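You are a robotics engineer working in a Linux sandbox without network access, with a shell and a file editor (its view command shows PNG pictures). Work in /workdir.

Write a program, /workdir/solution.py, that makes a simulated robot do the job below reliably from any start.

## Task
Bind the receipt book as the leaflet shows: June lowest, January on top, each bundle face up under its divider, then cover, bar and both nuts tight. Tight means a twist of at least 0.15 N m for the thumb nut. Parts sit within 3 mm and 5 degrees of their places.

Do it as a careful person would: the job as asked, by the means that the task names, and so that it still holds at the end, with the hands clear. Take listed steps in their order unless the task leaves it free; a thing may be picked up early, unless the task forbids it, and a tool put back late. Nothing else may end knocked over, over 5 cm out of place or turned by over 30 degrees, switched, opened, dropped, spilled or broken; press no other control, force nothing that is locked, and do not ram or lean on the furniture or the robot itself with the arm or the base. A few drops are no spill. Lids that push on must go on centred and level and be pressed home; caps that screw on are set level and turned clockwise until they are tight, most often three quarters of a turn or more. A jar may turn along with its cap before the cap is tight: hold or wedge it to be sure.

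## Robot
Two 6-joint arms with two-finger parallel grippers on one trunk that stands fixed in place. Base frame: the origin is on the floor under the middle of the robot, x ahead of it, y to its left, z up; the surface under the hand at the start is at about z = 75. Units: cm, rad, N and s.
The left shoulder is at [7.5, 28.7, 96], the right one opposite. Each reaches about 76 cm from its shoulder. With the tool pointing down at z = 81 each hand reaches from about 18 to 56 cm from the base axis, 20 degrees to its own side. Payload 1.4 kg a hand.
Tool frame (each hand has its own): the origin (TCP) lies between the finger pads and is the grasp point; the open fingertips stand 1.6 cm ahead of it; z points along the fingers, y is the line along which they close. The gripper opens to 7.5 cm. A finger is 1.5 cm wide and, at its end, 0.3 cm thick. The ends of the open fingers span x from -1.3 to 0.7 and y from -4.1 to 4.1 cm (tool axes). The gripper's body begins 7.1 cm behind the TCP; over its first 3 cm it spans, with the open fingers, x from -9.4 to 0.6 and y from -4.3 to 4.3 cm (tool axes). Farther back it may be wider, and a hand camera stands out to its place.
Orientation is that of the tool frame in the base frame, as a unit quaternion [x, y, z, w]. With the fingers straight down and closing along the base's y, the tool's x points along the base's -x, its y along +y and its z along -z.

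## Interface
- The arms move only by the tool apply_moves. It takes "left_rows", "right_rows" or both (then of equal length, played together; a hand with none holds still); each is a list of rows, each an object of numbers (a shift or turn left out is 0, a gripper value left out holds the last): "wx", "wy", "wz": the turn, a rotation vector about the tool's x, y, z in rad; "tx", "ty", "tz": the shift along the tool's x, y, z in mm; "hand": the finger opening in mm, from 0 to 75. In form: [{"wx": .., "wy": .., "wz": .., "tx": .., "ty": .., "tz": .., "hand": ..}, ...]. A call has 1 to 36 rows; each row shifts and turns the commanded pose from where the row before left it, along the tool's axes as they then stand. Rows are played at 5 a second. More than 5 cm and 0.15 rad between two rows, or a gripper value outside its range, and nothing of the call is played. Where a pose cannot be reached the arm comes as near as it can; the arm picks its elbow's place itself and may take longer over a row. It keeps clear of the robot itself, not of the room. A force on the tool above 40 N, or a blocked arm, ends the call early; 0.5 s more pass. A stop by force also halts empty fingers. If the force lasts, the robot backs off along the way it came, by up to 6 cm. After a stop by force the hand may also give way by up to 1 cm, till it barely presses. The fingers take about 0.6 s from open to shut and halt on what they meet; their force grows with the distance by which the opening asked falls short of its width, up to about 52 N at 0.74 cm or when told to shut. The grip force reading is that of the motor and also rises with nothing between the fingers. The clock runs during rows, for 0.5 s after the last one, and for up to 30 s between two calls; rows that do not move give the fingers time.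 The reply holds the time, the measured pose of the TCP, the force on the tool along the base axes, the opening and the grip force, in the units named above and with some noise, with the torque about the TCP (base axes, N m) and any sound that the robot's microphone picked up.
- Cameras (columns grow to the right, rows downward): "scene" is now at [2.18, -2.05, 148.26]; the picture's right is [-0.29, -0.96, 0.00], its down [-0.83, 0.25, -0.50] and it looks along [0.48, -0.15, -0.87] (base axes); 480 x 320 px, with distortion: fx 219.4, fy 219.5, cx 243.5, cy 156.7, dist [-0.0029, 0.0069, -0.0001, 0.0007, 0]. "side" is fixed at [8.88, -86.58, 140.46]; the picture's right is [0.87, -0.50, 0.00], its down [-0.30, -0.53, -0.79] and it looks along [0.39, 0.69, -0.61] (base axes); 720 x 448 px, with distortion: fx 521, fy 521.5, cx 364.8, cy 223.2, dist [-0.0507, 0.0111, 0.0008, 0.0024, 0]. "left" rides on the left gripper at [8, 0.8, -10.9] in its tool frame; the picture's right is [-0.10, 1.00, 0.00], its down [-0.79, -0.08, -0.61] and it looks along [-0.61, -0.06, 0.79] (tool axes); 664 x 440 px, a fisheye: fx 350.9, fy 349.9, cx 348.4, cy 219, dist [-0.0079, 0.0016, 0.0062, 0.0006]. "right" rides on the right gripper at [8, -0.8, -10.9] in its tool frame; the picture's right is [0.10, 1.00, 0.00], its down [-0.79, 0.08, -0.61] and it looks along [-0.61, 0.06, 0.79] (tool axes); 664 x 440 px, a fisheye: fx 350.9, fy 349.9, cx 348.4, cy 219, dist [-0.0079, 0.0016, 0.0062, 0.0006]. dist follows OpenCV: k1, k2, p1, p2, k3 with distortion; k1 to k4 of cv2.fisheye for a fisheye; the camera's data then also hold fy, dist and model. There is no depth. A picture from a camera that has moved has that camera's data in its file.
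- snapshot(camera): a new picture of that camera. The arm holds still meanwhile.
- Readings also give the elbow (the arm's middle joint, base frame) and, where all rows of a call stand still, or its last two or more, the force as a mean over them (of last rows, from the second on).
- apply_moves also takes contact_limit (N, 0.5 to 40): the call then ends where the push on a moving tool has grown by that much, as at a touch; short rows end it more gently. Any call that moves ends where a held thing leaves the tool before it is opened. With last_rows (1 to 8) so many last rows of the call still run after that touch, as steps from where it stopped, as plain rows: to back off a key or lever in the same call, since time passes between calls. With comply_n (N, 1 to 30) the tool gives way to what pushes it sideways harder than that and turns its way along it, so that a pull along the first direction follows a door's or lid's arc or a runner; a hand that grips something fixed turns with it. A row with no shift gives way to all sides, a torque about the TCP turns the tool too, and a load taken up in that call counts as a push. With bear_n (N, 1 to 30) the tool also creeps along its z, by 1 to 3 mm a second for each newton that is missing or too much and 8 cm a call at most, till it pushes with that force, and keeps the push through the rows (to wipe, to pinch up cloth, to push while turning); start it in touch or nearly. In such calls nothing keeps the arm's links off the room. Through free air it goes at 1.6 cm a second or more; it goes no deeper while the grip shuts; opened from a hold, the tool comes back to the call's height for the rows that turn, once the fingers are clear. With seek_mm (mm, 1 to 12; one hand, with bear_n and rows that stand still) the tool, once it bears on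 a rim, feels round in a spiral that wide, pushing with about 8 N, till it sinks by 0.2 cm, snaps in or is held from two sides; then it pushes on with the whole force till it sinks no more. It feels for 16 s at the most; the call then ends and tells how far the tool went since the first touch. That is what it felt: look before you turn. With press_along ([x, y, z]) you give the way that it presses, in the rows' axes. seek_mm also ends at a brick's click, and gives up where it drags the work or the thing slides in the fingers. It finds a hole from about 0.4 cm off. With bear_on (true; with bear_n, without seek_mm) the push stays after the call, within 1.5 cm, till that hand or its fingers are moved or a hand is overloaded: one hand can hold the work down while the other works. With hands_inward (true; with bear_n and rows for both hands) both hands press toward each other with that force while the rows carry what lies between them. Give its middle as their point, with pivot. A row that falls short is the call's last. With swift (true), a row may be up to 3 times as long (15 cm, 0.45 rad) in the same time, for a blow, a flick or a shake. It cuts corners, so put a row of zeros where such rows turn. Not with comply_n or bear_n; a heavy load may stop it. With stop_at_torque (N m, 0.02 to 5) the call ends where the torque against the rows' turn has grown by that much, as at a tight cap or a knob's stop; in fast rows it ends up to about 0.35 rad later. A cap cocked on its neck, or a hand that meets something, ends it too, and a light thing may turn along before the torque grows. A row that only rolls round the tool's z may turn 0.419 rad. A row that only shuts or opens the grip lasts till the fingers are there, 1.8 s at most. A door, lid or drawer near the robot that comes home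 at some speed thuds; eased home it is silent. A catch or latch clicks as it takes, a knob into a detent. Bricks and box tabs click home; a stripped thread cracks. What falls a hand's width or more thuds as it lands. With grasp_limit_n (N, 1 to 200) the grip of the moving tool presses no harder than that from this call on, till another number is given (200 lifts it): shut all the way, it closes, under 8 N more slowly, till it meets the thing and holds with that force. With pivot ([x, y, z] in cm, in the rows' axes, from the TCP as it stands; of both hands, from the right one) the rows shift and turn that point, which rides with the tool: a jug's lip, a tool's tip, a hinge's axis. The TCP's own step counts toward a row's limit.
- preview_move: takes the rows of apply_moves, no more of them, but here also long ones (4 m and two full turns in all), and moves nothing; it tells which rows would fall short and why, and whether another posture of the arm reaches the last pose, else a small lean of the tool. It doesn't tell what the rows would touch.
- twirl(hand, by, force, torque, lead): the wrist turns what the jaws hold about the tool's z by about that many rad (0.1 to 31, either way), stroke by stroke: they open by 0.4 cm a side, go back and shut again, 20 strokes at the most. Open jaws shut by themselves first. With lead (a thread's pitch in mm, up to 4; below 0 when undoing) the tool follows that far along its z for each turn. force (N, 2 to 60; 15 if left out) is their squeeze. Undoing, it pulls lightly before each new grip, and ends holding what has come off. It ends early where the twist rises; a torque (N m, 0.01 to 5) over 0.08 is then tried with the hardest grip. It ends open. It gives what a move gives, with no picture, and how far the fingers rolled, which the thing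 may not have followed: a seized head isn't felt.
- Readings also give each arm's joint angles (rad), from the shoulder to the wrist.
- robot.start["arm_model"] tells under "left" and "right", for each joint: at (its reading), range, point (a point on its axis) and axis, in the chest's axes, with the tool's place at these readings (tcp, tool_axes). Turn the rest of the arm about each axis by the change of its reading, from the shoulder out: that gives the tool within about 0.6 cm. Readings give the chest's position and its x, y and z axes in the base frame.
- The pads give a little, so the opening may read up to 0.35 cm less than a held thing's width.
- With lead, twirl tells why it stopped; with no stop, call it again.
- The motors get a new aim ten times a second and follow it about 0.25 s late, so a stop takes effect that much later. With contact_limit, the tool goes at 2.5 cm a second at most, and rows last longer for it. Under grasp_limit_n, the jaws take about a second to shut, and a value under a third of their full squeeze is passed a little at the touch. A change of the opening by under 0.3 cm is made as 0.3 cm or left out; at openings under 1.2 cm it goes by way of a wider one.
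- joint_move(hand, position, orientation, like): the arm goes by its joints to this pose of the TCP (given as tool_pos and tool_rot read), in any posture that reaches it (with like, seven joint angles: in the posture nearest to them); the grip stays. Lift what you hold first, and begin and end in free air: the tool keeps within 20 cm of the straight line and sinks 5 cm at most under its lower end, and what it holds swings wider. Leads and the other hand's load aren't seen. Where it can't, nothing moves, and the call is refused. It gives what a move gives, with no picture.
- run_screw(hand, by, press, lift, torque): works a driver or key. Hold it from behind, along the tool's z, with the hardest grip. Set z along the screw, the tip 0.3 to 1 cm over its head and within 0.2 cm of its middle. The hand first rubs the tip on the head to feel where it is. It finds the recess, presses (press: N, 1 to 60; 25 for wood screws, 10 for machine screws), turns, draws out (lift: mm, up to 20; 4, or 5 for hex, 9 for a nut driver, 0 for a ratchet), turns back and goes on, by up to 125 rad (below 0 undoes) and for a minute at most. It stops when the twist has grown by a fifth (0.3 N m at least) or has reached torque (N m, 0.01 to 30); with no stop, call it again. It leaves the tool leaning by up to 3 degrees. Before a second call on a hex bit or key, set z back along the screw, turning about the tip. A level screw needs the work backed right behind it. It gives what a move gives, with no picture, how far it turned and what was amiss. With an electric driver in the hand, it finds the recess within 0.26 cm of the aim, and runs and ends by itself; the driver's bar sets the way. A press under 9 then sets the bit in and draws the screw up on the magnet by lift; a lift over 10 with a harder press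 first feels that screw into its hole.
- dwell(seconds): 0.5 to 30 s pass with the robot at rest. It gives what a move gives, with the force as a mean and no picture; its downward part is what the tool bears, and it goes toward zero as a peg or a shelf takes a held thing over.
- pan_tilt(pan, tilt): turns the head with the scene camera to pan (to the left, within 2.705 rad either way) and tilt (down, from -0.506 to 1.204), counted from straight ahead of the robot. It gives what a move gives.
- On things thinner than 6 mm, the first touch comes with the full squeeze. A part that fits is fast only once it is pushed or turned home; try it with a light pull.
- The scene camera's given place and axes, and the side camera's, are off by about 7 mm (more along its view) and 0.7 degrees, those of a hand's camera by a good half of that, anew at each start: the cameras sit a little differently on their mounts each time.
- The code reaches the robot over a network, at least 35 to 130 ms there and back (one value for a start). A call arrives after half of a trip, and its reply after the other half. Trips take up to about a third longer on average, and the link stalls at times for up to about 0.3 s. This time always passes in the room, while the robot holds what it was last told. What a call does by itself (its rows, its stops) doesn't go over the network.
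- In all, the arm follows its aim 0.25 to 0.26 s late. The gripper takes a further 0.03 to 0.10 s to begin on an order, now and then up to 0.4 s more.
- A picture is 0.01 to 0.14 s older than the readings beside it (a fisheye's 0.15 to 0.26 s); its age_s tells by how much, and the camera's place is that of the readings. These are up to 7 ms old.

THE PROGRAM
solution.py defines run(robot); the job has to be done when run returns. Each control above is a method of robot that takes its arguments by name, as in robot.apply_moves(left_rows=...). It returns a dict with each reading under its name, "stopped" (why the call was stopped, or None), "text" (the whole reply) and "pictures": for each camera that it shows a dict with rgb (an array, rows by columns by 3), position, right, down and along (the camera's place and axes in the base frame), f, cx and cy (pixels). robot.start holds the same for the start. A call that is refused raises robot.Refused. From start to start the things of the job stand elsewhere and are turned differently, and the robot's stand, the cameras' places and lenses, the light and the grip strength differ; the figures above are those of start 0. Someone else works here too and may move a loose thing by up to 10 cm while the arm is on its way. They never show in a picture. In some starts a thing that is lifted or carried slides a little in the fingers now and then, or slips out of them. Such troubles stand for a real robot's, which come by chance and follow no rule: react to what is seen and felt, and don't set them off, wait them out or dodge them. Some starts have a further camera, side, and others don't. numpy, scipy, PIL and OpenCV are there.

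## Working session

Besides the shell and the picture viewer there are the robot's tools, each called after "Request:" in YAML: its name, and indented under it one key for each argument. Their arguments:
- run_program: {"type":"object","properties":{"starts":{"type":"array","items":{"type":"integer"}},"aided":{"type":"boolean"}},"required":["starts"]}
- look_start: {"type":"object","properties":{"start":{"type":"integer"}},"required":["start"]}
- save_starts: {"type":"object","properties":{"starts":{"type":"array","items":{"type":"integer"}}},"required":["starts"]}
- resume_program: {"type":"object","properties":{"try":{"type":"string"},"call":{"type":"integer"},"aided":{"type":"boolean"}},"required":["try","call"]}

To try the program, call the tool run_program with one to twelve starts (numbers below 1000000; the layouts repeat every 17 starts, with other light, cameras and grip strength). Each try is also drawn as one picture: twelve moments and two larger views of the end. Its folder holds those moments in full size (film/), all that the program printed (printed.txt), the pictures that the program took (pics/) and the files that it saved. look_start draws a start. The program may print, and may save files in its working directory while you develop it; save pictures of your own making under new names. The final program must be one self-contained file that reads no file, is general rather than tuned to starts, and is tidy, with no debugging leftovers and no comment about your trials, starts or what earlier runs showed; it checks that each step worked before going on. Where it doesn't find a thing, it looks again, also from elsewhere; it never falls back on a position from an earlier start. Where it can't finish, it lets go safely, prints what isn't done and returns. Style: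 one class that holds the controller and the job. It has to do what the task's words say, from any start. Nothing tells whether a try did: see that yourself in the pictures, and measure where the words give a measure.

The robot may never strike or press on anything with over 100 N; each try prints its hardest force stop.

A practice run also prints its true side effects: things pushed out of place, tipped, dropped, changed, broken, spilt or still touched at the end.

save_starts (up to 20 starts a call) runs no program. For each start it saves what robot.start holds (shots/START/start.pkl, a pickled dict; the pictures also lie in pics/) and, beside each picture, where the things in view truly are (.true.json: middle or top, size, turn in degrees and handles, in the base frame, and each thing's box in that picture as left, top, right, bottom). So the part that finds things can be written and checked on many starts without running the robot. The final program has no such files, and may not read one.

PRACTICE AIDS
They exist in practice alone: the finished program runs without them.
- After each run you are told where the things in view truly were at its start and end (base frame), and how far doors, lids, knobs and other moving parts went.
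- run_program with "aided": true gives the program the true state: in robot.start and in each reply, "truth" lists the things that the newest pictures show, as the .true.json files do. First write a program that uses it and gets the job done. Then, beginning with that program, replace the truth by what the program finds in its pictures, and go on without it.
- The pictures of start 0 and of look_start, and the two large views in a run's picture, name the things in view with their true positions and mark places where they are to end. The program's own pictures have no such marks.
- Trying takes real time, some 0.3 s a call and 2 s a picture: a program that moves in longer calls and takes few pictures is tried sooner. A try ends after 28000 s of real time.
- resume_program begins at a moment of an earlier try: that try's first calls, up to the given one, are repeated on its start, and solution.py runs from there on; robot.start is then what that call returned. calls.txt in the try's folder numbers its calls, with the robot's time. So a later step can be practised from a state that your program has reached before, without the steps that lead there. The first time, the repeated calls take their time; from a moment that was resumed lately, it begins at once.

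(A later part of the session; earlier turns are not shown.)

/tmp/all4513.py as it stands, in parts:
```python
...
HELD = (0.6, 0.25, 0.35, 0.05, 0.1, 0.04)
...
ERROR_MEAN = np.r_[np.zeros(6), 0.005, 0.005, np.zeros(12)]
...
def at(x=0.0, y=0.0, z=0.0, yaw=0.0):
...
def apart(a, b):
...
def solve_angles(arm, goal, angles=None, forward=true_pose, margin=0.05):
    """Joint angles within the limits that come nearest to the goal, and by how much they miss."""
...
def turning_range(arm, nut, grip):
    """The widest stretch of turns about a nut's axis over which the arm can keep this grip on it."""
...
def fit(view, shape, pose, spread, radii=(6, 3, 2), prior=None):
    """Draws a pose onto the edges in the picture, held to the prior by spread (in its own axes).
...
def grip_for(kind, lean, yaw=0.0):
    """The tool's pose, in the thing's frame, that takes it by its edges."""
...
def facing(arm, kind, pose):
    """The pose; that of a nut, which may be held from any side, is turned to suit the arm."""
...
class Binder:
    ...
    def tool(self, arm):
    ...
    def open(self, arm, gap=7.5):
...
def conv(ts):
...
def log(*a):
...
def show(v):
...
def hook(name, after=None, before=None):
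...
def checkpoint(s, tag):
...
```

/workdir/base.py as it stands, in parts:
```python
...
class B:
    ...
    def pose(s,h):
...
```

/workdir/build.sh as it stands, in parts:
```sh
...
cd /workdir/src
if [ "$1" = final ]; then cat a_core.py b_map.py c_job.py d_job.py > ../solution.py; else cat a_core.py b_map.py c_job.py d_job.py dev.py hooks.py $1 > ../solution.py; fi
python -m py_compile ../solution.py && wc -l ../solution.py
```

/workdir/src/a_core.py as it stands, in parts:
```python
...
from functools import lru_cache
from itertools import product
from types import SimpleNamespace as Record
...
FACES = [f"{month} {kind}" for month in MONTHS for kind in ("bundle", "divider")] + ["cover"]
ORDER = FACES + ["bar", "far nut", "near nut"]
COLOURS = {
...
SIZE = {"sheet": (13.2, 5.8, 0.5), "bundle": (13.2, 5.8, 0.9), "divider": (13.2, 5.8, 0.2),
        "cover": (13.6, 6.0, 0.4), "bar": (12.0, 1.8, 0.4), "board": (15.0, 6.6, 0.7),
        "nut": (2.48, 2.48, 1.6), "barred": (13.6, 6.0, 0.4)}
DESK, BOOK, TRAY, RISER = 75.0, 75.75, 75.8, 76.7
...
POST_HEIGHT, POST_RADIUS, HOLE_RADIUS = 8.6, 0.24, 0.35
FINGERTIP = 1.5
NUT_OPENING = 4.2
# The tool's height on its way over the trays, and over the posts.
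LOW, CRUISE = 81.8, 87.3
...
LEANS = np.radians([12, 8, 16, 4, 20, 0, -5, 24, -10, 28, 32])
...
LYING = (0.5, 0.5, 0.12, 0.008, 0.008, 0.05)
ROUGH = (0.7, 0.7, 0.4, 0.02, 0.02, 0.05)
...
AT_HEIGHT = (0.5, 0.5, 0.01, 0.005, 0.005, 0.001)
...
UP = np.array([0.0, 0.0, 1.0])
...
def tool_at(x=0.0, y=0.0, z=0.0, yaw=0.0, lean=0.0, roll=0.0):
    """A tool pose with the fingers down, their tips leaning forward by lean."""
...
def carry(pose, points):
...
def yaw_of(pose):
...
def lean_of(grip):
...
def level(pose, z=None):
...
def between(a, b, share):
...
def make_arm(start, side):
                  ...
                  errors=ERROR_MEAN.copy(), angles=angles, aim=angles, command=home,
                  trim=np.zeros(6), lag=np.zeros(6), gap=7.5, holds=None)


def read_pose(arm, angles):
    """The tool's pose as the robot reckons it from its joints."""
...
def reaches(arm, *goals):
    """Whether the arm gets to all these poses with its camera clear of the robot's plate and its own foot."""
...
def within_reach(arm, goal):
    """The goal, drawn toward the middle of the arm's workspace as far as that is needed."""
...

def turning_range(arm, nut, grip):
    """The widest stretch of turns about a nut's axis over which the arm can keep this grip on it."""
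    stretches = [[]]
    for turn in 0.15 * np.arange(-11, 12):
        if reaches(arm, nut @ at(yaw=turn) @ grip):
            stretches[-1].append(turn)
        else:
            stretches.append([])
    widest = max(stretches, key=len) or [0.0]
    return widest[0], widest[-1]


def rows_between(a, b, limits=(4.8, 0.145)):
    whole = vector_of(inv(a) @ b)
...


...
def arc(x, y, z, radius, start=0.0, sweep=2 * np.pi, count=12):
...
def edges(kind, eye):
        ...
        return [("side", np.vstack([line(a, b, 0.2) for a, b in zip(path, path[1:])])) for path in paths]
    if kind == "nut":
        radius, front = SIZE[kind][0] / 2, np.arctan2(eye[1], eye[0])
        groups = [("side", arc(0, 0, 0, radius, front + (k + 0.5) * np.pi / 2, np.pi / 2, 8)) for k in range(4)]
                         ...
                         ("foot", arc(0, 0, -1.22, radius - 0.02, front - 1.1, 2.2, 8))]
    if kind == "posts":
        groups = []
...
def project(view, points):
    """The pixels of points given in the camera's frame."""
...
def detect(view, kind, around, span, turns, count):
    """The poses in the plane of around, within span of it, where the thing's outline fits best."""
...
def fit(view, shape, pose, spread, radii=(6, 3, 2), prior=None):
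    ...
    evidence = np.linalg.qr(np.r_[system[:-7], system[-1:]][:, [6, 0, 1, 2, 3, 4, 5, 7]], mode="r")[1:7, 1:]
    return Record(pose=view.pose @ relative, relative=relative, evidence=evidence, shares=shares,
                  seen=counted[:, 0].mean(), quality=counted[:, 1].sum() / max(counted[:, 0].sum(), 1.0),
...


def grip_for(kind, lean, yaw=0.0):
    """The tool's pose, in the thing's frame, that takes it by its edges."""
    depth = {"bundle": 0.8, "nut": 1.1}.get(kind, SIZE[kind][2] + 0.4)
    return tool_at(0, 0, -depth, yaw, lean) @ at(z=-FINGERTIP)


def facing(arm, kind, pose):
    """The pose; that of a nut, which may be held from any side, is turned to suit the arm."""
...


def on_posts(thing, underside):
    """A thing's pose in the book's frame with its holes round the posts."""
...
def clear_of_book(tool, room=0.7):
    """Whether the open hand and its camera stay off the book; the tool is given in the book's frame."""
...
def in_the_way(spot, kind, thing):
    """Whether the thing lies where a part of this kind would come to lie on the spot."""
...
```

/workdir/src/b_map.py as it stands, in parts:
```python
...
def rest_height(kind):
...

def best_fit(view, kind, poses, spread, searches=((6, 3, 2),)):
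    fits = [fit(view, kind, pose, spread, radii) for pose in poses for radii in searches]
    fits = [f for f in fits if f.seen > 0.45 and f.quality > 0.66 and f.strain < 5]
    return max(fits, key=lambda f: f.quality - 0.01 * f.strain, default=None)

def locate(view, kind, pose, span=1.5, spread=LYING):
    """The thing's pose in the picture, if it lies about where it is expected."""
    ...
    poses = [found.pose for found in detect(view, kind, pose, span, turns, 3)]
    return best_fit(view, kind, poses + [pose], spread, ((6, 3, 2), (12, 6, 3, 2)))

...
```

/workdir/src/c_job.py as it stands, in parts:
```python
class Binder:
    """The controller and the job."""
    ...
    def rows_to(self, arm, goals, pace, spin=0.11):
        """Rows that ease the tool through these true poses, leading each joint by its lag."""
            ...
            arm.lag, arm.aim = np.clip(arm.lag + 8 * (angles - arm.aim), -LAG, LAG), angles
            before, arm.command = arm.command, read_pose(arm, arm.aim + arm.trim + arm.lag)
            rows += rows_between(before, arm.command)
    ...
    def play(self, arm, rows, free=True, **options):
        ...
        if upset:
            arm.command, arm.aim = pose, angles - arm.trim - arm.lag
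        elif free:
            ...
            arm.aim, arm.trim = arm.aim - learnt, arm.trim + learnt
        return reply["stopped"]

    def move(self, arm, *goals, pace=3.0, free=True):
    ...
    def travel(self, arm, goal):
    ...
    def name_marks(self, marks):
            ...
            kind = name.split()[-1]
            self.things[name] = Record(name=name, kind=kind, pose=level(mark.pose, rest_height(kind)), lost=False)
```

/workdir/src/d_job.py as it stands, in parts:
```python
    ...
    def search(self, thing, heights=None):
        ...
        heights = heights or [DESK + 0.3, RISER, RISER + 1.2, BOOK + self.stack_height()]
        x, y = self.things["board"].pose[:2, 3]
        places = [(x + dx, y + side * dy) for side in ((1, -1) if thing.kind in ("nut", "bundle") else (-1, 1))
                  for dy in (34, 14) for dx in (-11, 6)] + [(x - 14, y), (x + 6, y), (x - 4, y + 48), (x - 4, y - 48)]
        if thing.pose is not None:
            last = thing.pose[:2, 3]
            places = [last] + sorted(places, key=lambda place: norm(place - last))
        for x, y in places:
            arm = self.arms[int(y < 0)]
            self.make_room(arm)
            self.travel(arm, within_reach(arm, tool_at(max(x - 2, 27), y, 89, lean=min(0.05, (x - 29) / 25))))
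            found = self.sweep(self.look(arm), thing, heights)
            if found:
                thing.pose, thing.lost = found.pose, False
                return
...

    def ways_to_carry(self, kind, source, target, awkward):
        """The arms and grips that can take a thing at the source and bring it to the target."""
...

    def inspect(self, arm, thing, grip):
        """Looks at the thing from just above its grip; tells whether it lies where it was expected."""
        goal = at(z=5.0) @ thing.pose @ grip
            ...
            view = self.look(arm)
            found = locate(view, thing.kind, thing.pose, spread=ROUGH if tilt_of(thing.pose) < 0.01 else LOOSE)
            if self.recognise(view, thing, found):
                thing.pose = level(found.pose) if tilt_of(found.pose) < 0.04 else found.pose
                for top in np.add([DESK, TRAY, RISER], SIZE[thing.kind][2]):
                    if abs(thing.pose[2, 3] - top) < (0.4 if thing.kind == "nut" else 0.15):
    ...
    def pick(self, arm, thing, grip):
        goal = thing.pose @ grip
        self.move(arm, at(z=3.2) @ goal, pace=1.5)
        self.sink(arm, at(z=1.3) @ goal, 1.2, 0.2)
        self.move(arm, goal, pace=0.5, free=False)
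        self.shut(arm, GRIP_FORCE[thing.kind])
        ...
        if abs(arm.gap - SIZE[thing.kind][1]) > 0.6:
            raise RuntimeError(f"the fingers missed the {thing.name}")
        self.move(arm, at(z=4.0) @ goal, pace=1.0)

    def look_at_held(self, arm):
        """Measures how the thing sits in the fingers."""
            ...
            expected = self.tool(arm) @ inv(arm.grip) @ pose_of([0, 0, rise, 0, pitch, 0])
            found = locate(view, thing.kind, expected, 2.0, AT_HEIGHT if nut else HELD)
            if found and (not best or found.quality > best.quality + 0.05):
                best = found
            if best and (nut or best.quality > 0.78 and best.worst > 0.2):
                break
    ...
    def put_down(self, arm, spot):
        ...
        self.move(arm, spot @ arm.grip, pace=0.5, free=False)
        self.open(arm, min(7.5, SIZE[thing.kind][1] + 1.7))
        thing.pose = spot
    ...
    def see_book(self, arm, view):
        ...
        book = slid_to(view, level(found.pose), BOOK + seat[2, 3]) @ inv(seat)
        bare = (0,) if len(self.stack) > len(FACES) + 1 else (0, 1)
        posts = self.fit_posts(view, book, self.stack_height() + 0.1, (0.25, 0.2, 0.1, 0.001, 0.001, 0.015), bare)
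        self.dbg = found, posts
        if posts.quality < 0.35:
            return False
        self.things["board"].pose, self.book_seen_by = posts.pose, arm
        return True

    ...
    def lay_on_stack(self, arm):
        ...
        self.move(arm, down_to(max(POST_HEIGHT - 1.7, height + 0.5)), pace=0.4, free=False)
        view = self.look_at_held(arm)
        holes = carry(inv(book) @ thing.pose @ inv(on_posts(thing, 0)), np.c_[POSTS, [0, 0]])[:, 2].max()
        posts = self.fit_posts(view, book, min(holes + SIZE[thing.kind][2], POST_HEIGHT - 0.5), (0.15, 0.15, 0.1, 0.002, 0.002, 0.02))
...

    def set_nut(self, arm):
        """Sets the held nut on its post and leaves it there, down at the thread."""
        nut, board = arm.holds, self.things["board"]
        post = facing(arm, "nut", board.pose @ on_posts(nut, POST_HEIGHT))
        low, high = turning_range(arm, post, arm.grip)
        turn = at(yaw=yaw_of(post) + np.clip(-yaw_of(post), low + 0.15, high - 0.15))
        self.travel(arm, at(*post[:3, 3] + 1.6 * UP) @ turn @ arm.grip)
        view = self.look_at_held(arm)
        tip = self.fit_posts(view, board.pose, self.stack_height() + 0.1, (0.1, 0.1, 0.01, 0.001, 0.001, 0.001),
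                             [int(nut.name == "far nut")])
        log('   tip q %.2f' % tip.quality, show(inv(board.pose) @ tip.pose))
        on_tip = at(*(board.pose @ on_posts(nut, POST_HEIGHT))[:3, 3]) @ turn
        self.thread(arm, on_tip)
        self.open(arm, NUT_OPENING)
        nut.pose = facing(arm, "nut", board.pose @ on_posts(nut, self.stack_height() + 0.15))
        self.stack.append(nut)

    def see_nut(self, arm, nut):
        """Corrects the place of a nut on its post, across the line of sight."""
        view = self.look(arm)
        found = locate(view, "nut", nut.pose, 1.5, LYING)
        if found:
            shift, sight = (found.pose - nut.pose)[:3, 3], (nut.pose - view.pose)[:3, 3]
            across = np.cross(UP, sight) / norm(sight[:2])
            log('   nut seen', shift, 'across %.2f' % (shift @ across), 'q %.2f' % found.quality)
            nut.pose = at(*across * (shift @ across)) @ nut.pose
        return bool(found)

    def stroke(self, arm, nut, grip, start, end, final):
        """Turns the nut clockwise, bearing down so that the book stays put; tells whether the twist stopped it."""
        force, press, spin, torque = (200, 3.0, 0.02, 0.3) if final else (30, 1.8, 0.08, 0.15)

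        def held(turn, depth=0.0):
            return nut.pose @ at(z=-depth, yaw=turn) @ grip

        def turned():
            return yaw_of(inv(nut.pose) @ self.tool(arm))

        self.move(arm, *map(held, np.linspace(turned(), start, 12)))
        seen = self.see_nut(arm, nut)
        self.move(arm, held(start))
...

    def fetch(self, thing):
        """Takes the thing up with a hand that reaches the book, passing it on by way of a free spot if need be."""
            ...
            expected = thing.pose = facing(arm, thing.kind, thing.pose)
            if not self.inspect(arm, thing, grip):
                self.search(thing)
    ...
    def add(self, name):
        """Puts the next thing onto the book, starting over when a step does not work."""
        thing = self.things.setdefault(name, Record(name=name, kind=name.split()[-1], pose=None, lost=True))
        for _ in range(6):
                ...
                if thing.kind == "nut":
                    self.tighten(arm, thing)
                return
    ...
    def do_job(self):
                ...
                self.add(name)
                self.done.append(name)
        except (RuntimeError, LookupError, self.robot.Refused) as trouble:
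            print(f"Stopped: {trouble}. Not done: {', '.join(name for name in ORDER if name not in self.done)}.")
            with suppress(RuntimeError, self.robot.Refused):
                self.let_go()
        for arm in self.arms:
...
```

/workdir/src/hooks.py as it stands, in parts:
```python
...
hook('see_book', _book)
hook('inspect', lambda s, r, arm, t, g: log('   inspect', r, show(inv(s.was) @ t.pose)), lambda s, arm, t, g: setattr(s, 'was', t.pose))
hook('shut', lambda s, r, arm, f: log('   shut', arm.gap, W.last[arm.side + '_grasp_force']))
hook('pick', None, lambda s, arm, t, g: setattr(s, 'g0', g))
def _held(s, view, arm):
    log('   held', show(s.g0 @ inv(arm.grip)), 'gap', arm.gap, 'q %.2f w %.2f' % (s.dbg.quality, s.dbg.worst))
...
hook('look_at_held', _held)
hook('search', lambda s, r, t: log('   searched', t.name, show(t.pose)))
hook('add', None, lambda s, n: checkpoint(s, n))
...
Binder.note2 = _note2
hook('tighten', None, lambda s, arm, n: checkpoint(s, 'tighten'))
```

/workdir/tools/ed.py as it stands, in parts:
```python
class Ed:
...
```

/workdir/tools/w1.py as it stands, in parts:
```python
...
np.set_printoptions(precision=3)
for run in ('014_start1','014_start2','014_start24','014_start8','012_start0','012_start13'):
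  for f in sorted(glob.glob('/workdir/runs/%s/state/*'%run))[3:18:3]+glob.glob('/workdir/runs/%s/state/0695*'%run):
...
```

```bash
cd /workdir && cat tools/u4.py; grep -h 'reach\|short' runs/01[1-4]*/log.txt | grep -v 'other arm' | cut -c1-200 | sed 's/.*apply_moves//' | cut -c1-170 | sed 's/row [0-9]*//g' | sort | uniq -c | sort -rn | head -12; python - <<'E'
import json,glob
for n in (0,7,13):
    for f in glob.glob('/workdir/shots/%d/pics/*scene.true.json'%n):
        d=json.load(open(f)); d=d if isinstance(d,list) else d.get('things',d)
        print([ (t['name']) for t in d if not any(k in t['name'] for k in('bundle','divider'))])
E
cat > tools/w2.py <<'E'
from ev import *
st=pickle.load(open('/workdir/runs/014_start24/state/0564_far_nut.pkl','rb')); arms=st['arms']
for a in arms: a.errors=ERROR_MEAN.copy()
for b in [(50.5,-12),(50.5,-17),(45.5,-7),(45.5,-2),(45.5,3),(40.5,-2),(40.5,-7)]:
  for px in (4,-4):
    p=at(b[0]+.55+px,b[1]+1.8,84.8); arm=min(arms,key=lambda a:apart(a.base,p))
    print(b,px,'%.1f'%apart(arm.base,p),[(l,*np.round(turning_range(arm,facing(arm,'nut',p),grip_for('nut',np.radians(l))),2).tolist(),round(float(solve_angles(arm,facing(arm,'nut',p)@grip_for('nut',np.radians(l)))[0][2]),2)) for l in (12,16,20,24,28,32)])
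E
cd tools; python w2.py
```

```text
from ev import *
import time
for s in (0,6,7,8,13,16):
    st=pickle.load(open(sorted(glob.glob('/workdir/runs/011_start%d/state/*'%s))[0],'rb')); F=Fake('/workdir/runs/011_start%d'%s)
    b=Binder(F); vars(b).update(st); T=conv(F.start['truth']); out=[]; t0=time.time()
    for n in ORDER:
        k=n.split()[-1]; t=b.things.setdefault(n,Record(name=n,kind=k,pose=T['nut' if k=='nut' else n]))
        while 1:
            arm,g,spot=b.plan(t); out.append('%s%.0f%s'%(arm.side[0],np.degrees(np.arcsin(g[0,2])),'>' if spot is not None else ' '))
            if n in FACES and abs(t.pose[2,3]-SIZE[k][2]-RISER)<.3: b.free_spots.append(level(t.pose,RISER))
            t.pose=spot if spot is not None else b.things['board'].pose
            if spot is None: break
    print(s,''.join(out),'%.0fs'%(time.time()-t0))
      1  None [('right hand out of reach, approached as far as the arm can', " (: the arm can't take that pose from this posture; short by 0.4 cm and 0.0 rad)")]
['posted back board', 'book cover', 'press bar', 'thumb nut']
['posted back board', 'book cover', 'press bar', 'thumb nut']
['posted back board', 'book cover', 'press bar', 'thumb nut']
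(50.5, -12) 4 52.9 [(12, 0.0, 0.0, 0.53), (16, -0.6, 0.6, 0.72), (20, -0.9, 0.9, 0.95), (24, -1.05, 1.05, 1.12), (28, -1.2, 1.2, 1.27), (32, -1.2, 1.2, 1.4)]
(50.5, -12) -4 45.6 [(12, -1.65, 1.65, 1.26), (16, -1.65, 1.65, 1.39), (20, -1.65, 1.65, 1.51), (24, -1.65, 1.65, 1.62), (28, -1.65, 1.65, 1.72), (32, -1.65, 1.65, 1.82)]
(50.5, -17) 4 51.2 [(12, -0.75, 0.75, 0.7), (16, -1.2, 1.2, 0.93), (20, -1.35, 1.35, 1.11), (24, -1.35, 1.35, 1.25), (28, -1.35, 1.35, 1.39), (32, -1.35, 1.35, 1.51)]
(50.5, -17) -4 43.7 [(12, -1.65, 1.65, 1.4), (16, -1.65, 1.65, 1.51), (20, -1.65, 1.65, 1.62), (24, -1.65, 1.65, 1.73), (28, -1.65, 1.65, 1.83), (32, -1.65, 1.65, 1.92)]
(45.5, -7) 4 50.6 [(12, -1.5, 1.5, 0.79), (16, -1.5, 1.5, 1.0), (20, -1.5, 1.5, 1.16), (24, -1.5, 1.5, 1.3), (28, -1.5, 1.5, 1.43), (32, -1.5, 1.5, 1.55)]
(45.5, -7) -4 43.8 [(12, -1.65, 1.65, 1.39), (16, -1.65, 1.65, 1.51), (20, -1.65, 1.65, 1.62), (24, -1.65, 1.65, 1.72), (28, -1.65, 1.65, 1.82), (32, -1.65, 1.65, 1.91)]
(45.5, -2) 4 53.2 [(12, 0.0, 0.0, 0.53), (16, -0.3, 0.3, 0.68), (20, -0.9, 0.9, 0.92), (24, -1.05, 1.05, 1.1), (28, -1.2, 1.2, 1.25), (32, -1.2, 1.2, 1.38)]
(45.5, -2) -4 46.8 [(12, -1.65, 1.65, 1.17), (16, -1.65, 1.65, 1.31), (20, -1.65, 1.65, 1.43), (24, -1.65, 1.65, 1.55), (28, -1.65, 1.65, 1.66), (32, -1.65, 1.65, 1.76)]
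(45.5, 3) 4 50.8 [(12, -1.05, 1.35, 0.77), (16, -1.05, 1.5, 0.98), (20, -1.05, 1.5, 1.15), (24, -1.05, 1.5, 1.29), (28, -1.05, 1.5, 1.42), (32, -1.05, 1.35, 1.54)]
(45.5, 3) -4 44.0 [(12, -0.9, 1.65, 1.37), (16, -0.9, 1.65, 1.49), (20, -0.9, 1.65, 1.6), (24, -0.9, 1.65, 1.71), (28, -0.9, 1.65, 1.81), (32, -0.9, 1.65, 1.9)]
(40.5, -2) 4 49.1 [(12, -1.65, 1.65, 0.96), (16, -1.65, 1.65, 1.13), (20, -1.65, 1.65, 1.27), (24, -1.65, 1.65, 1.4), (28, -1.65, 1.65, 1.52), (32, -1.5, 1.5, 1.63)]
(40.5, -2) -4 43.0 [(12, -1.65, 1.65, 1.44), (16, -1.65, 1.65, 1.55), (20, -1.65, 1.65, 1.66), (24, -1.65, 1.65, 1.76), (28, -1.65, 1.65, 1.86), (32, -1.65, 1.65, 1.95)]
(40.5, -7) 4 46.3 [(12, -1.65, 1.65, 1.21), (16, -1.65, 1.65, 1.34), (20, -1.65, 1.65, 1.47), (24, -1.65, 1.65, 1.58), (28, -1.65, 1.65, 1.69), (32, -1.65, 1.65, 1.79)]
(40.5, -7) -4 39.8 [(12, -1.65, 1.65, 1.63), (16, -1.65, 1.65, 1.73), (20, -1.65, 1.65, 1.83), (24, -1.65, 1.65, 1.92), (28, -1.65, 1.65, 2.01), (32, -1.65, 1.65, 2.1)]
```

```bash
cd /workdir && grep -B8 -A6 'TROUBLE the June' runs/014_start8/log.txt | cut -c1-170; cat > tools/w3.py <<'E'
from ev import *
run='014_start8'
es=[e for e in events(run) if e['ev']=='held' and e['name']=='June divider']
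print([e['n'] for e in es])
e=es[0]; v=view_at(run,127); P=v.tool@inv(e['grip'])
fs=[fit(v,'divider',P,HELD,r) for r in ((6,3,2),(12,6,3,2))]
for f in fs: print(f.quality,f.seen,f.strain,f.shares,show(inv(P)@f.pose))
f0=fit(e['view'],'divider',e['tool']@inv(e['grip']),HELD); print(f0.quality,f0.shares)
sheet([draw(e['view'],[f0]),draw(v,fs[:1])],2,'a.png')
E
cd tools; python w3.py | sed 's/np.float64//g' | cut -c1-500
```

```text
[91 131]    book left top q 0.91 w 0.75 posts q 0.78 w 0.75 top-in-book -1.9,0.0,11.3mm -0.4,0.5,-0.3deg | 408.2,33.5,758.0mm -0.0,-0.0,0.6deg
[91 131] == June divider right lean 12 
[95 139]    book right top q 0.93 w 0.83 posts q 0.60 w 0.40 top-in-book -2.7,-0.4,11.5mm -0.1,0.7,-0.3deg | 409.2,33.9,757.4mm -0.0,0.0,0.7deg
[98 143]    inspect True 2.0,-0.2,-0.3mm -0.0,-0.1,-0.1deg
[105 152]    shut 5.78 7.3
[109 158]    held -0.2,-0.0,2.1mm 0.1,-0.1,0.0deg gap 5.78 q 0.77 w 0.64
[123 173]    hover (0.00 0.00) 1.0,-0.6,5.0mm 0.0,-0.2,0.0deg F [ 0.5 -0.5  0.5] true 1.5,0.1,6.0mm 0.0,0.0,1.0deg
[124 175]    down (0.00 0.00) -0.3,-1.2,-7.9mm -0.2,0.1,0.2deg F [-2.  -2.3  0. ] 
[127 177] TROUBLE the June divider does not sit right in the fingers
[132 185]    held 0.1,-0.0,2.2mm -0.6,-0.3,-0.1deg gap 5.78 q 0.87 w 0.64
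[140 196] == June divider right lean 12 
[143 199]    book right top q 0.92 w 0.81 posts q 0.72 w 0.45 top-in-book -2.4,-0.3,11.5mm -0.1,0.6,-0.4deg | 408.9,33.8,757.8mm -0.0,-0.0,0.6deg
[146 203]    inspect True 1.2,0.1,0.0mm 0.0,0.0,-0.3deg
[153 212]    shut 5.78 5.6
[157 217]    held -0.2,-0.0,2.0mm -0.2,-0.4,0.2deg gap 5.78 q 0.84 w 0.64
[109, 132, 157, 175]
0.5915646258503402 0.9114583333333334 0.18442057021252836 [('side', (1.0), (0.35714285714285715)), ('side', (0.71875), (0.6875)), ('side', (1.0), (0.8571428571428571)), ('side', (0.75), (0.75)), ('hole', (1.0), (0.25)), ('hole', (1.0), (0.3333333333333333))] -0.4,0.1,0.2mm -0.5,-0.3,-0.0deg
0.6068027210884355 0.9114583333333334 0.18884511282591654 [('side', (1.0), (0.35714285714285715)), ('side', (0.71875), (0.6875)), ('side', (1.0), (0.8571428571428571)), ('side', (0.75), (0.75)), ('hole', (1.0), (0.3333333333333333)), ('hole', (1.0), (0.3333333333333333))] -0.4,0.1,0.2mm -0.5,-0.3,-0.0deg
0.737687074829932 [('side', (1.0), (0.6428571428571429)), ('side', (0.71875), (0.6875)), ('side', (1.0), (0.7142857142857143)), ('side', (0.75), (0.65625)), ('hole', (1.0), (0.6666666666666666)), ('hole', (1.0), (0.6666666666666666))]
```

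View /workdir/v/a.png

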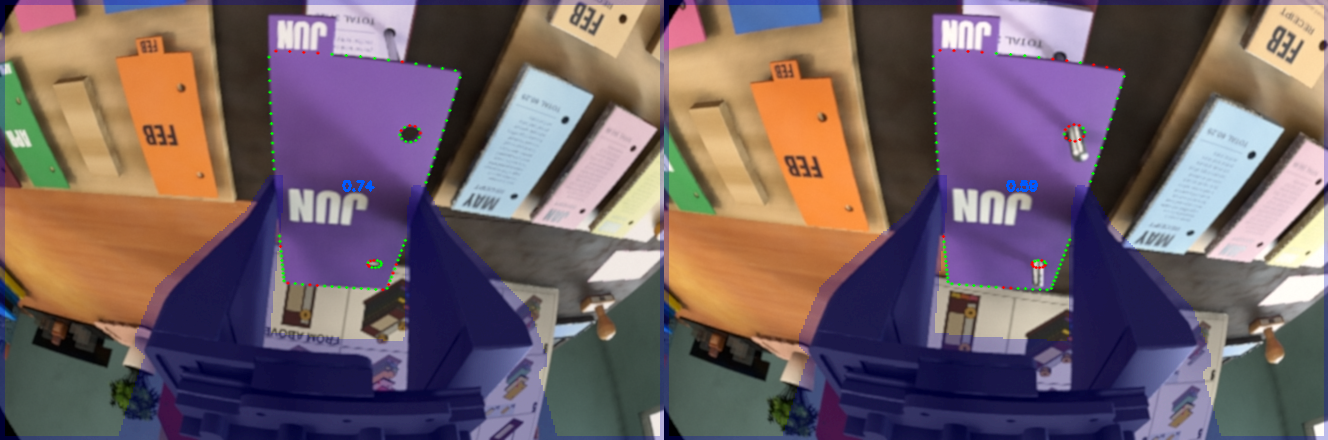

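```bash
cd /workdir && cp -r src bak/src_ctx5a && cat > tools/e1.py <<'E'
from ed import Ed
a=Ed('a_core.py'); b=Ed('b_map.py'); c=Ed('c_job.py'); d=Ed('d_job.py'); h=Ed('hooks.py')
a("""                  trim=np.zeros(6), lag=np.zeros(6), gap=7.5, holds=None)""","""                  lag=np.zeros(6), gap=7.5, holds=None, grip=None)""")
a.span("def turning_range(","def rows_between",'''def turning_range(arm, nut, grip):
    """The widest stretch of turns about a nut's axis over which the arm keeps this grip with reach to spare."""
    stretches = [[]]
    for turn in 0.15 * np.arange(-10, 11):
        if reaches(arm, nut @ at(1.0, yaw=turn) @ grip):
            stretches[-1].append(turn)
        else:
            stretches.append([])
    widest = max(stretches, key=len) or [0.0]
    return widest[0], widest[-1]


''')
a('''def grip_for(kind, lean, yaw=0.0):''','''def grip_for(kind, lean, shift=0.0, yaw=0.0):''')
a('''    return tool_at(0, 0, -depth, yaw, lean) @ at(z=-FINGERTIP)''','''    return at(yaw=yaw) @ tool_at(shift, 0, -depth, lean=lean) @ at(z=-FINGERTIP)''')
a('''NUT_OPENING = 4.2
''','')
a('''def facing(arm, kind, pose):''','''def opening_for(kind):
    return min(7.5, SIZE[kind][1] + 1.8)


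def facing(arm, kind, pose):''')
a('''ORDER = FACES + ["bar", "far nut", "near nut"]''','''NUTS = ["far nut", "near nut"]
ORDER = FACES + ["bar"] + NUTS''')
b('''def best_fit(view, kind, poses, spread, searches=((6, 3, 2),)):''','''def best_fit(view, kind, poses, spread, searches=((6, 3, 2),), least=0.66):''')
b('''f.quality > 0.66 and''','''f.quality > least and''')
b('''def locate(view, kind, pose, span=1.5, spread=LYING):''','''def locate(view, kind, pose, span, spread, least=0.66):''')
b('''((6, 3, 2), (12, 6, 3, 2)))''','''((6, 3, 2), (12, 6, 3, 2)), least)''')
c('''read_pose(arm, arm.aim + arm.trim + arm.lag)''','''read_pose(arm, arm.aim + arm.lag)''')
c.span('''            arm.command, arm.aim = pose, angles - arm.trim - arm.lag''','''        return reply["stopped"]''','''            arm.command, arm.aim = pose, angles - arm.lag
        elif free:
            arm.aim = arm.aim + 0.6 * (arm.angles - arm.aim)
            arm.command = read_pose(arm, arm.aim + arm.lag)
''')
d.span('''        x, y = self.things["board"].pose[:2, 3]
        places''','''            found = self.sweep(''','''        x, y = self.things["board"].pose[:2, 3]
        side = 1 if thing.kind in ("nut", "bundle") else -1
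        places = [(x + dx, y + side * dy) for dy in (36, 24, 12, 0, 48, -12, -24, -36, -48) for dx in (-10, 0, 10, -18)
                  if x + dx > 22]
        if thing.pose is not None:
            last = thing.pose[:2, 3]
            places = [last] + sorted(places, key=lambda place: norm(place - last))
        for x, y in places:
            arm = self.arms[int(y < 0)]
            self.make_room(arm)
            self.travel(arm, within_reach(arm, tool_at(x, y, TRAY, lean=min(0.3, (x - 33) / 50)) @ at(z=-13.5)))
            self.open(arm)
''')
d.span('''    def ways_to_carry(''','''    def inspect(''','''    def ways_to_carry(self, thing, source, target, awkward):
        """The arms and grips that take the thing from source to target; after a miss, at another place on it."""
        kind = thing.kind
        shifts, yaws = ([0], [0]) if kind == "nut" else (np.roll([0, 1.5, -2.0, 3.0], -thing.misses), [0, np.pi])
        arms = sorted(self.arms, key=lambda arm: apart(arm.base, source))
        for shift, lean, arm, yaw in product(shifts[:2], LEANS, arms, yaws):
            grip = grip_for(kind, lean, shift, yaw)
            start, end = facing(arm, kind, source) @ grip, facing(arm, kind, target) @ grip
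            if (reaches(arm, end, start, at(z=3) @ start)
                    and (awkward or clear_of_book(inv(self.things["board"].pose) @ start))):
                yield arm, grip

    def way_to_book(self, thing, source, awkward):
        """As above for the book. Only an awkward way leans the hand far or uses up the arm's reach."""
        hover = self.things["board"].pose @ on_posts(thing, POST_HEIGHT + 1.0)
        for arm, grip in self.ways_to_carry(thing, source, hover, awkward):
            if awkward or lean_of(grip) < 0.39 and reaches(arm, at(0.7) @ facing(arm, thing.kind, hover) @ grip):
                return arm, grip
        return None

    def spots_for(self, thing):
        """Free places near the book where the thing can be laid down and taken again."""
        book, spots = self.things["board"].pose, self.free_spots
        desk = [level(book @ at(-16, y), DESK) for y in (0, 2, -2)]
        if thing.kind == "bar":
            spots = [between(a, b, 0.5) @ at(yaw=np.pi / 2) for a, b in combinations(spots, 2) if apart(a, b) < 9]
        spots = sorted(spots, key=lambda spot: apart(spot, book @ at(-8)))
        spots = {"nut": desk + spots, "bundle": spots + desk}.get(thing.kind, spots)
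        return [spot @ at(z=SIZE[thing.kind][2]) for spot in spots
                if abs(spot[1, 3]) < 15 and not any(in_the_way(spot, thing.kind, t) for t in self.things.values())]

    def plan(self, thing):
        """The arm, grip and spot for the thing's next move: to the book, or to a spot from which that works."""
        book = self.things["board"].pose
        moves = list(product((False, True), [None] + self.spots_for(thing)))
        if in_the_way(book, "board", thing):
            moves.sort(key=lambda move: move[1] is None)
        for awkward, spot in moves:
            way = self.way_to_book(thing, thing.pose if spot is None else spot, awkward)
            if way and spot is None:
                return *way, None
            for arm, grip in self.ways_to_carry(thing, thing.pose, spot, awkward) if way else []:
                if clear_of_book(inv(book) @ facing(arm, thing.kind, spot) @ grip):
                    return arm, grip, facing(arm, thing.kind, spot)
        raise LookupError(f"the {thing.name} is out of reach")

''')
a('from itertools import product','from itertools import combinations, product')
d('''locate(view, thing.kind, thing.pose, spread=ROUGH if''','''locate(view, thing.kind, thing.pose, 1.5, ROUGH if''')
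d('''        self.move(arm, at(z=3.2) @ goal, pace=1.5)
''','''        self.move(arm, at(z=3.2) @ goal, pace=1.5)
        self.open(arm, opening_for(thing.kind))
''')
d('''            raise RuntimeError(f"the fingers missed the {thing.name}")
        self.move(arm, at(z=4.0)''','''            thing.misses += 1
            raise RuntimeError(f"the fingers missed the {thing.name}")
        self.move(arm, at(z=4.0)''')
d('''    def look_at_held(self, arm):''','''    def look_at_held(self, arm, least=0.62):''')
d('''2.0, AT_HEIGHT if nut else HELD)''','''2.0, AT_HEIGHT if nut else HELD, least)''')
d('''best.quality > 0.78 and best.worst > 0.2)''','''best.quality > least + 0.14 and best.worst > 0.2)''')
d('''        view = self.look_at_held(arm)
        holes''','''        view = self.look_at_held(arm, 0.5)
        holes''')
d('''        self.open(arm, min(7.5, SIZE[thing.kind][1] + 1.7))''','''        self.open(arm, opening_for(thing.kind))''')
d('''        bare = (0,) if len(self.stack) > len(FACES) + 1 else (0, 1)
        posts = self.fit_posts(view, book, self.stack_height() + 0.1, (0.25, 0.2, 0.1, 0.001, 0.001, 0.015), bare)
        self.dbg = found, posts
        if posts.quality < 0.35:
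            return False
        self.things["board"].pose, self.book_seen_by = posts.pose, arm
''','''        bare = (0, 1)[:len(ORDER) - len(self.stack)]
        if bare:
            posts = self.fit_posts(view, book, self.stack_height() + 0.1, (0.25, 0.2, 0.1, 0.001, 0.001, 0.015), bare)
            self.dbg = found, posts
            if posts.quality < 0.35:
                return False
            book = posts.pose
        self.things["board"].pose, self.book_seen_by = book, arm
''')
d.span('''    def set_nut(''','''    def fetch(''','''    def set_nut(self, arm):
        """Sets the held nut on its post and leaves it there, down at the thread."""
        nut, book = arm.holds, self.things["board"].pose
        tip = facing(arm, "nut", book @ on_posts(nut, POST_HEIGHT))
        low, high = turning_range(arm, tip, arm.grip)
        tip = tip @ at(yaw=np.clip(-yaw_of(tip), low, high))
        self.travel(arm, at(z=1.6) @ tip @ arm.grip)
        post = self.fit_posts(self.look_at_held(arm), book, self.stack_height() + 0.1,
                              (0.1, 0.1, 0.01, 0.001, 0.001, 0.001), [int(nut.name == "far nut")])
        log('   tip q %.2f' % post.quality, show(inv(book) @ post.pose))
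        if post.quality < 0.4:
            raise RuntimeError("the post is not where it was")
        self.thread(arm, tip)
        self.open(arm, opening_for("nut"))
        self.stack.append(nut)

    def way_to_turn(self, axis):
        """The arm, its grip on a nut and the turns at which each stroke starts and ends."""
        ways = []
        for arm, lean in product(self.arms, LEANS):
            grip = grip_for("nut", lean)
            low, high = turning_range(arm, facing(arm, "nut", axis), grip)
            sweep = min(high - low, 2.1)
            start = np.clip(sweep / 2, low + sweep, high)
            if sweep > 0.55:
                ways.append((sweep - 2 * abs(lean - 0.22) - 0.02 * apart(arm.base, axis), arm, grip, start, start - sweep))
        if not ways:
            raise LookupError("a post is out of reach")
        return max(ways, key=lambda way: way[0])[1:]

    def stroke(self, arm, nut, grip, start, end, final):
        """Turns the nut clockwise, bearing down so that the book stays put; tells whether the twist stopped it."""
        press, spin, torque = (4.5, 0.02, 0.3) if final else (2.5, 0.08, 0.12)

        def held(turn, depth=0.0):
            return nut.pose @ at(z=-depth, yaw=turn) @ grip

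        def turned():
            return yaw_of(inv(nut.pose) @ self.tool(arm))

        if final:
            start, end = (start + end) / 2 + 0.3, (start + end) / 2 - 0.3
        self.move(arm, *map(held, np.linspace(turned(), start, 12)))
        self.move(arm, held(start))
        self.note2(arm, nut, grip, 'open')
        self.shut(arm, 200)
        if abs(arm.gap - SIZE["nut"][1]) > 0.5:
            raise RuntimeError(f"the fingers missed the {nut.name}")
        self.move(arm, held(start, press), pace=0.8, free=False)
        self.note2(arm, nut, grip, 'pressed')
        rows = self.rows_to(arm, [held(turn, press) for turn in np.linspace(start, end, 12)], 1.0, spin)
        stopped = self.play(arm, rows, False, stop_at_torque=torque)
        self.note2(arm, nut, grip, 'turned')
        self.move(arm, held(turned()), pace=0.8, free=False)
        self.open(arm, opening_for("nut"))
        return "torque" in str(stopped)

    def tighten(self, nut, snug=False):
        """Runs the nut down till it resists, then till it stands the full twist; tells whether it had to be turned."""
        axis = self.things["board"].pose @ on_posts(nut, self.stack_height() + (-0.2 if snug else 0.25))
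        arm, grip, start, end = self.way_to_turn(axis)
        log('== turn', nut.name, arm.side, 'lean %.0f' % np.degrees(lean_of(grip)), start, end)
        nut.pose = facing(arm, "nut", axis)
        if not self.inspect(arm, nut, grip, [axis[2, 3]]):
            self.look_at_book(arm, lean_of(grip))
            raise RuntimeError(f"the {nut.name} is not to be seen on its post")
        nut.pose = level(nut.pose, BOOK + self.stack_height() + SIZE["nut"][2])
        self.open(arm, opening_for("nut"))
        self.move(arm, nut.pose @ grip, pace=1.0)
        for count in range(int(50 / (start - end))):
            stopped = self.stroke(arm, nut, grip, start, end, snug)
            if stopped and snug:
                self.move(arm, at(z=4) @ self.tool(arm), pace=1.0)
                return count > 0
            snug = stopped
        raise RuntimeError(f"the {nut.name} does not get tight")

    # ------------------------------------------------------------ the job

''')
d('''    def inspect(self, arm, thing, grip):
        """Looks at the thing from just above its grip; tells whether it lies where it was expected."""''','''    def inspect(self, arm, thing, grip, tops):
        """Tells whether the thing lies about where it is expected, and measures it; tops are its likely heights."""''')
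d('''for top in np.add([DESK, TRAY, RISER], SIZE[thing.kind][2]):''','''for top in tops:''')
d('''if not self.inspect(arm, thing, grip):''','''if not self.inspect(arm, thing, grip, np.add([DESK, TRAY, RISER], SIZE[thing.kind][2])):''')
d('''self.tighten(arm, thing)''','''self.tighten(thing)''')
d('''pose=None, lost=True))''','''pose=None, lost=True, misses=0))''')
c('''rest_height(kind)), lost=False)''','''rest_height(kind)), lost=False, misses=0)''')
d('''                self.done.append(name)
''','''                self.done.append(name)
            for name in 2 * NUTS:
                if not self.tighten(self.things[name], snug=True):
                    break
''')
h('''hook('inspect', lambda s, r, arm, t, g: log('   inspect', r, show(inv(s.was) @ t.pose)), lambda s, arm, t, g: setattr(s, 'was', t.pose))''','''hook('inspect', lambda s, r, arm, t, *g: log('   inspect', r, show(inv(s.was) @ t.pose)), lambda s, arm, t, *g: setattr(s, 'was', t.pose))''')
h('def _held(s, view, arm):','def _held(s, view, arm, *a):')
h("hook('search', lambda s, r, t: log(","hook('search', lambda s, r, t, *a: log(")
h("hook('tighten', None, lambda s, arm, n: checkpoint(s, 'tighten'))","hook('tighten', None, lambda s, n, **k: checkpoint(s, 'tighten'))")
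E
cd tools && python e1.py && cat > u4.py <<'E'
from ev import *
import time
from multiprocessing import Pool
def one(s):
    st=pickle.load(open(sorted(glob.glob('/workdir/runs/011_start7/state/*'))[0],'rb')); F=Fake('/workdir/runs/011_start7')
    import json
    T={}
    for f in glob.glob('/workdir/shots/%d/pics/*.true.json'%s):
        d=json.load(open(f)); T.update(conv(d if isinstance(d,list) else d.get('things',d)))
    b=Binder(F); out=[]; t0=time.time()
    for n in ['board']+ORDER:
        k=n.split()[-1]; P=T.get('nut' if k=='nut' else n)
        if n=='near nut' or P is None: P=level(T['board']@at(11,38),77.4)
        b.things[n]=Record(name=n,kind=k,pose=P,misses=0)
    for n in ORDER:
        t=b.things[n]; k=t.kind
        while 1:
            try: arm,g,spot=b.plan(t)
            except LookupError: out.append('XX '); break
            sh=(g@at(z=FINGERTIP))[0,3]
            out.append('%s%.0f%s%s'%(arm.side[0],np.degrees(np.arcsin(g[0,2])),"'" if abs(sh)>.1 else '',('>' if spot[2,3]-SIZE[k][2]>76 else '_') if spot is not None else ' '))
            if n in FACES and abs(t.pose[2,3]-SIZE[k][2]-RISER)<.3 and all(apart(t.pose,q)>3 for q in b.free_spots): b.free_spots.append(level(t.pose,RISER))
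            t.pose=spot if spot is not None else b.things['board'].pose
            if spot is None: break
        if k=='nut':
            arm,g,a,e=b.way_to_turn(T['board']@on_posts(t,7.6)); out.append('(%s%.0f %.1f %.1f) '%(arm.side[0],np.degrees(lean_of(g)),a,e))
    return '%2d %s %.0fs'%(s,''.join(out),time.time()-t0)
for r in Pool(4).map(one,(0,1,2,3,5,7,8,9,11,13,16)): print(r)
E
nproc; time python u4.py
```

```text
2
 0 r12 r12 l24>r12 r12 l12>r12 r12 l12>r12 r12 r12 r12 l16>r12 r12 r16 r12 l16_r20 (r28 1.1 -1.1) l20_r16 (r12 1.1 -1.1)  10s
 1 r12 r12 r16 r12 r16 r12 l32>r16 r12 r12 r12 l20>r12 r12 r20 r12 l12>r16 (r20 1.1 -1.1) l24>r12 (r12 1.1 -1.1)  8s
 2 r12 r12 r12 r12 l16 r12 l16 r12 r12 r12 l16 r12 r12 r12 l20 (r12 1.1 -1.1) l12 (r12 1.1 -1.1)  4s
 3 r16 r12 l12>r16 r12 l12>r16 r12 l12>r16 r12 r12 r12 l12>r12 r12 r12 r12 l16_r20 (r16 1.1 -1.1) l12 (r12 1.1 -1.1)  9s
 5 r12 r12 r12 r12 r12 r12 l24>r12 r12 r12 r12 l12>r12 r12 r12 r12 l12>r12 (r12 1.1 -1.1) l12>r12 (r12 1.1 -1.1)  5s
 7 l12 r12 l12 r12 l0 r12 l12 r0 l12 r12 l12 r12 r12 r12 l12 (r12 1.1 -1.1) l12 (r12 1.1 -1.1)  3s
 8 l12 r12 l12 r12 l12 r12 l12 r12 l12 r12 l12 r12 r12 r12 l12 (l12 1.2 -0.9) l12 (l12 1.4 -0.8)  4s
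 9 l12 r12 l12 r12 l12 r12 l12 r12 l12 r12 l12 r12 r12 r12 l12 (r12 1.1 -1.1) l12 (r12 1.1 -1.1)  3s
11 r12 r12 r12 r12 l12>r12 r12 l12>r12 r12 r12 r12 l12>r12 r12 r12 r12 l16_r0 (r12 1.1 -1.1) l16 (r12 1.1 -1.1)  5s
13 l16 r12 l16 r12 l16 r12 l16 r12 r12 r12 l16 r12 r12 r12 l20 (r28 1.1 -1.1) l12 (r12 1.1 -1.1)  4s
16 l12 r16 l12 l12 l12 r16 l12 r16 l12 r16 l12 r16 r16 r20 l16 (l16 1.1 -1.1) l12 (l12 1.2 -0.9)  3s
real	0m16.671s
user	0m31.161s
sys	0m0.250s
```

```bash
cd /workdir && cat > tools/e2.py <<'E'
from ed import Ed
a=Ed('a_core.py'); b=Ed('b_map.py'); c=Ed('c_job.py'); d=Ed('d_job.py'); h=Ed('hooks.py')
a.span('''    if kind == "nut":
        radius, front''','''    if kind == "posts":''','''    if kind in ("nut", "upturned nut"):
        radius, front, head = SIZE["nut"][0] / 2, np.arctan2(eye[1], eye[0]), 0 if kind == "nut" else -0.4
        groups = [("side", arc(0, 0, head, radius, front + (k + 0.5) * np.pi / 2, np.pi / 2, 8)) for k in range(4)]
        groups += [("collar", arc(0, 0, 0, 0.7))] if head else []
        return groups + [("hole", arc(0, 0, 0, 0.295, 0, -2 * np.pi)),
                         ("foot", arc(0, 0, head - 1.22, radius - 0.02, front - 1.1, 2.2, 8))]
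''')
b('''    fits = [fit(view, kind, pose, spread, radii) for pose in poses for radii in searches]
''','''    shapes = [kind] + ["upturned nut"] * (kind == "nut")
    fits = [fit(view, shape, pose, spread, radii) for shape, pose, radii in product(shapes, poses, searches)]
''')
a("evidence=evidence, shares=shares,","evidence=evidence, shares=shares, shape=shape,")
E
cd tools && python e2.py && cat > w4.py <<'E'
from ev import *
ims=[]
def crop(v,f,P):
    c=project(v,carry(inv(v.pose),[P[:3,3]-.6*UP]))[0]; r=40
    im=draw(v,[f] if f else [],3); im=cv2.copyMakeBorder(im,200,200,200,200,0); x,y=np.int32(c*3)+200
    return im[y-3*r:y+3*r,x-3*r:x+3*r].copy()
for run,ns in (('014_start2',[598,601,612,734,738,741,744,747,762,768,779,798,807,863]),('014_start24',[568,574,585,610,619,835]),('014_start1',[642,646,668,679,698,707])):
    for n in ns:
        v=view_at(run,n)
        if 'nut' not in v.truth: print(n,'no truth'); continue
        st=pickle.load(open(sorted(glob.glob('/workdir/runs/%s/state/*far_nut*'%run))[0],'rb'))
        Tb=v.truth.get('board',conv(Fake('/workdir/runs/'+run).start['truth'])['board'])
        P=at(*(st['things']['board'].pose-Tb)[:2,3])@level(v.truth['nut']); P=at(*P[:3,3])
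        poses=[g.pose for g in detect(v,'nut',P,2,[0.],3)]+[P]; out=[]; best=None
        for sh in ('nut','upturned nut'):
            f=max([fit(v,sh,p,ROUGH,r) for p in poses for r in ((6,3,2),(12,6,3,2))],key=lambda f:f.quality-.01*f.strain)
            out.append('%s q%.2f w%.2f z%.2f'%(sh[:3],f.quality,f.worst,f.pose[2,3]-P[2,3]))
            if not best or f.quality>best.quality: best=f
        print(run,n,out); im=crop(v,best,P)
        if im.shape[:2]==(240,240): cv2.putText(im,'%d %s'%(n,best.shape[:3]),(2,14),0,.5,(255,255,0),1); ims.append(im)
sheet(ims,7,'a.png')
E
python w4.py
```

```text
014_start2 598 ['nut q0.88 w0.62 z-0.14', 'upt q0.56 w0.00 z0.13']
014_start2 601 ['nut q0.88 w0.75 z-0.02', 'upt q0.62 w0.00 z0.36']
014_start2 612 ['nut q0.41 w0.25 z-0.29', 'upt q0.29 w0.00 z-0.05']
734 no truth
738 no truth
741 no truth
744 no truth
747 no truth
762 no truth
768 no truth
014_start2 779 ['nut q0.64 w0.25 z-0.37', 'upt q0.81 w0.67 z-0.08']
014_start2 798 ['nut q0.76 w0.17 z-0.39', 'upt q0.84 w0.42 z-0.11']
014_start2 807 ['nut q0.78 w0.17 z-0.43', 'upt q0.88 w0.50 z-0.16']
014_start2 863 ['nut q0.79 w0.33 z-0.37', 'upt q0.81 w0.33 z-0.05']
014_start24 568 ['nut q0.95 w0.88 z0.09', 'upt q0.69 w0.00 z0.16']
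014_start24 574 ['nut q0.88 w0.75 z0.01', 'upt q0.56 w0.00 z0.33']
014_start24 585 ['nut q0.78 w0.50 z0.02', 'upt q0.58 w0.17 z0.36']
014_start24 610 ['nut q0.94 w0.83 z0.16', 'upt q0.73 w0.17 z0.50']
014_start24 619 ['nut q0.93 w0.75 z0.10', 'upt q0.19 w0.00 z0.10']
014_start24 835 ['nut q0.85 w0.25 z0.06', 'upt q0.72 w0.17 z0.40']
014_start1 642 ['nut q0.00 w0.00 z0.00', 'upt q0.00 w0.00 z0.00']
014_start1 646 ['nut q0.92 w0.83 z-0.04', 'upt q0.64 w0.00 z0.32']
014_start1 668 ['nut q0.97 w0.88 z0.09', 'upt q0.66 w0.00 z0.41']
014_start1 679 ['nut q0.85 w0.58 z0.07', 'upt q0.62 w0.33 z0.48']
014_start1 698 ['nut q0.92 w0.83 z0.04', 'upt q0.69 w0.17 z0.44']
014_start1 707 ['nut q0.87 w0.58 z0.12', 'upt q0.67 w0.08 z0.49']
```

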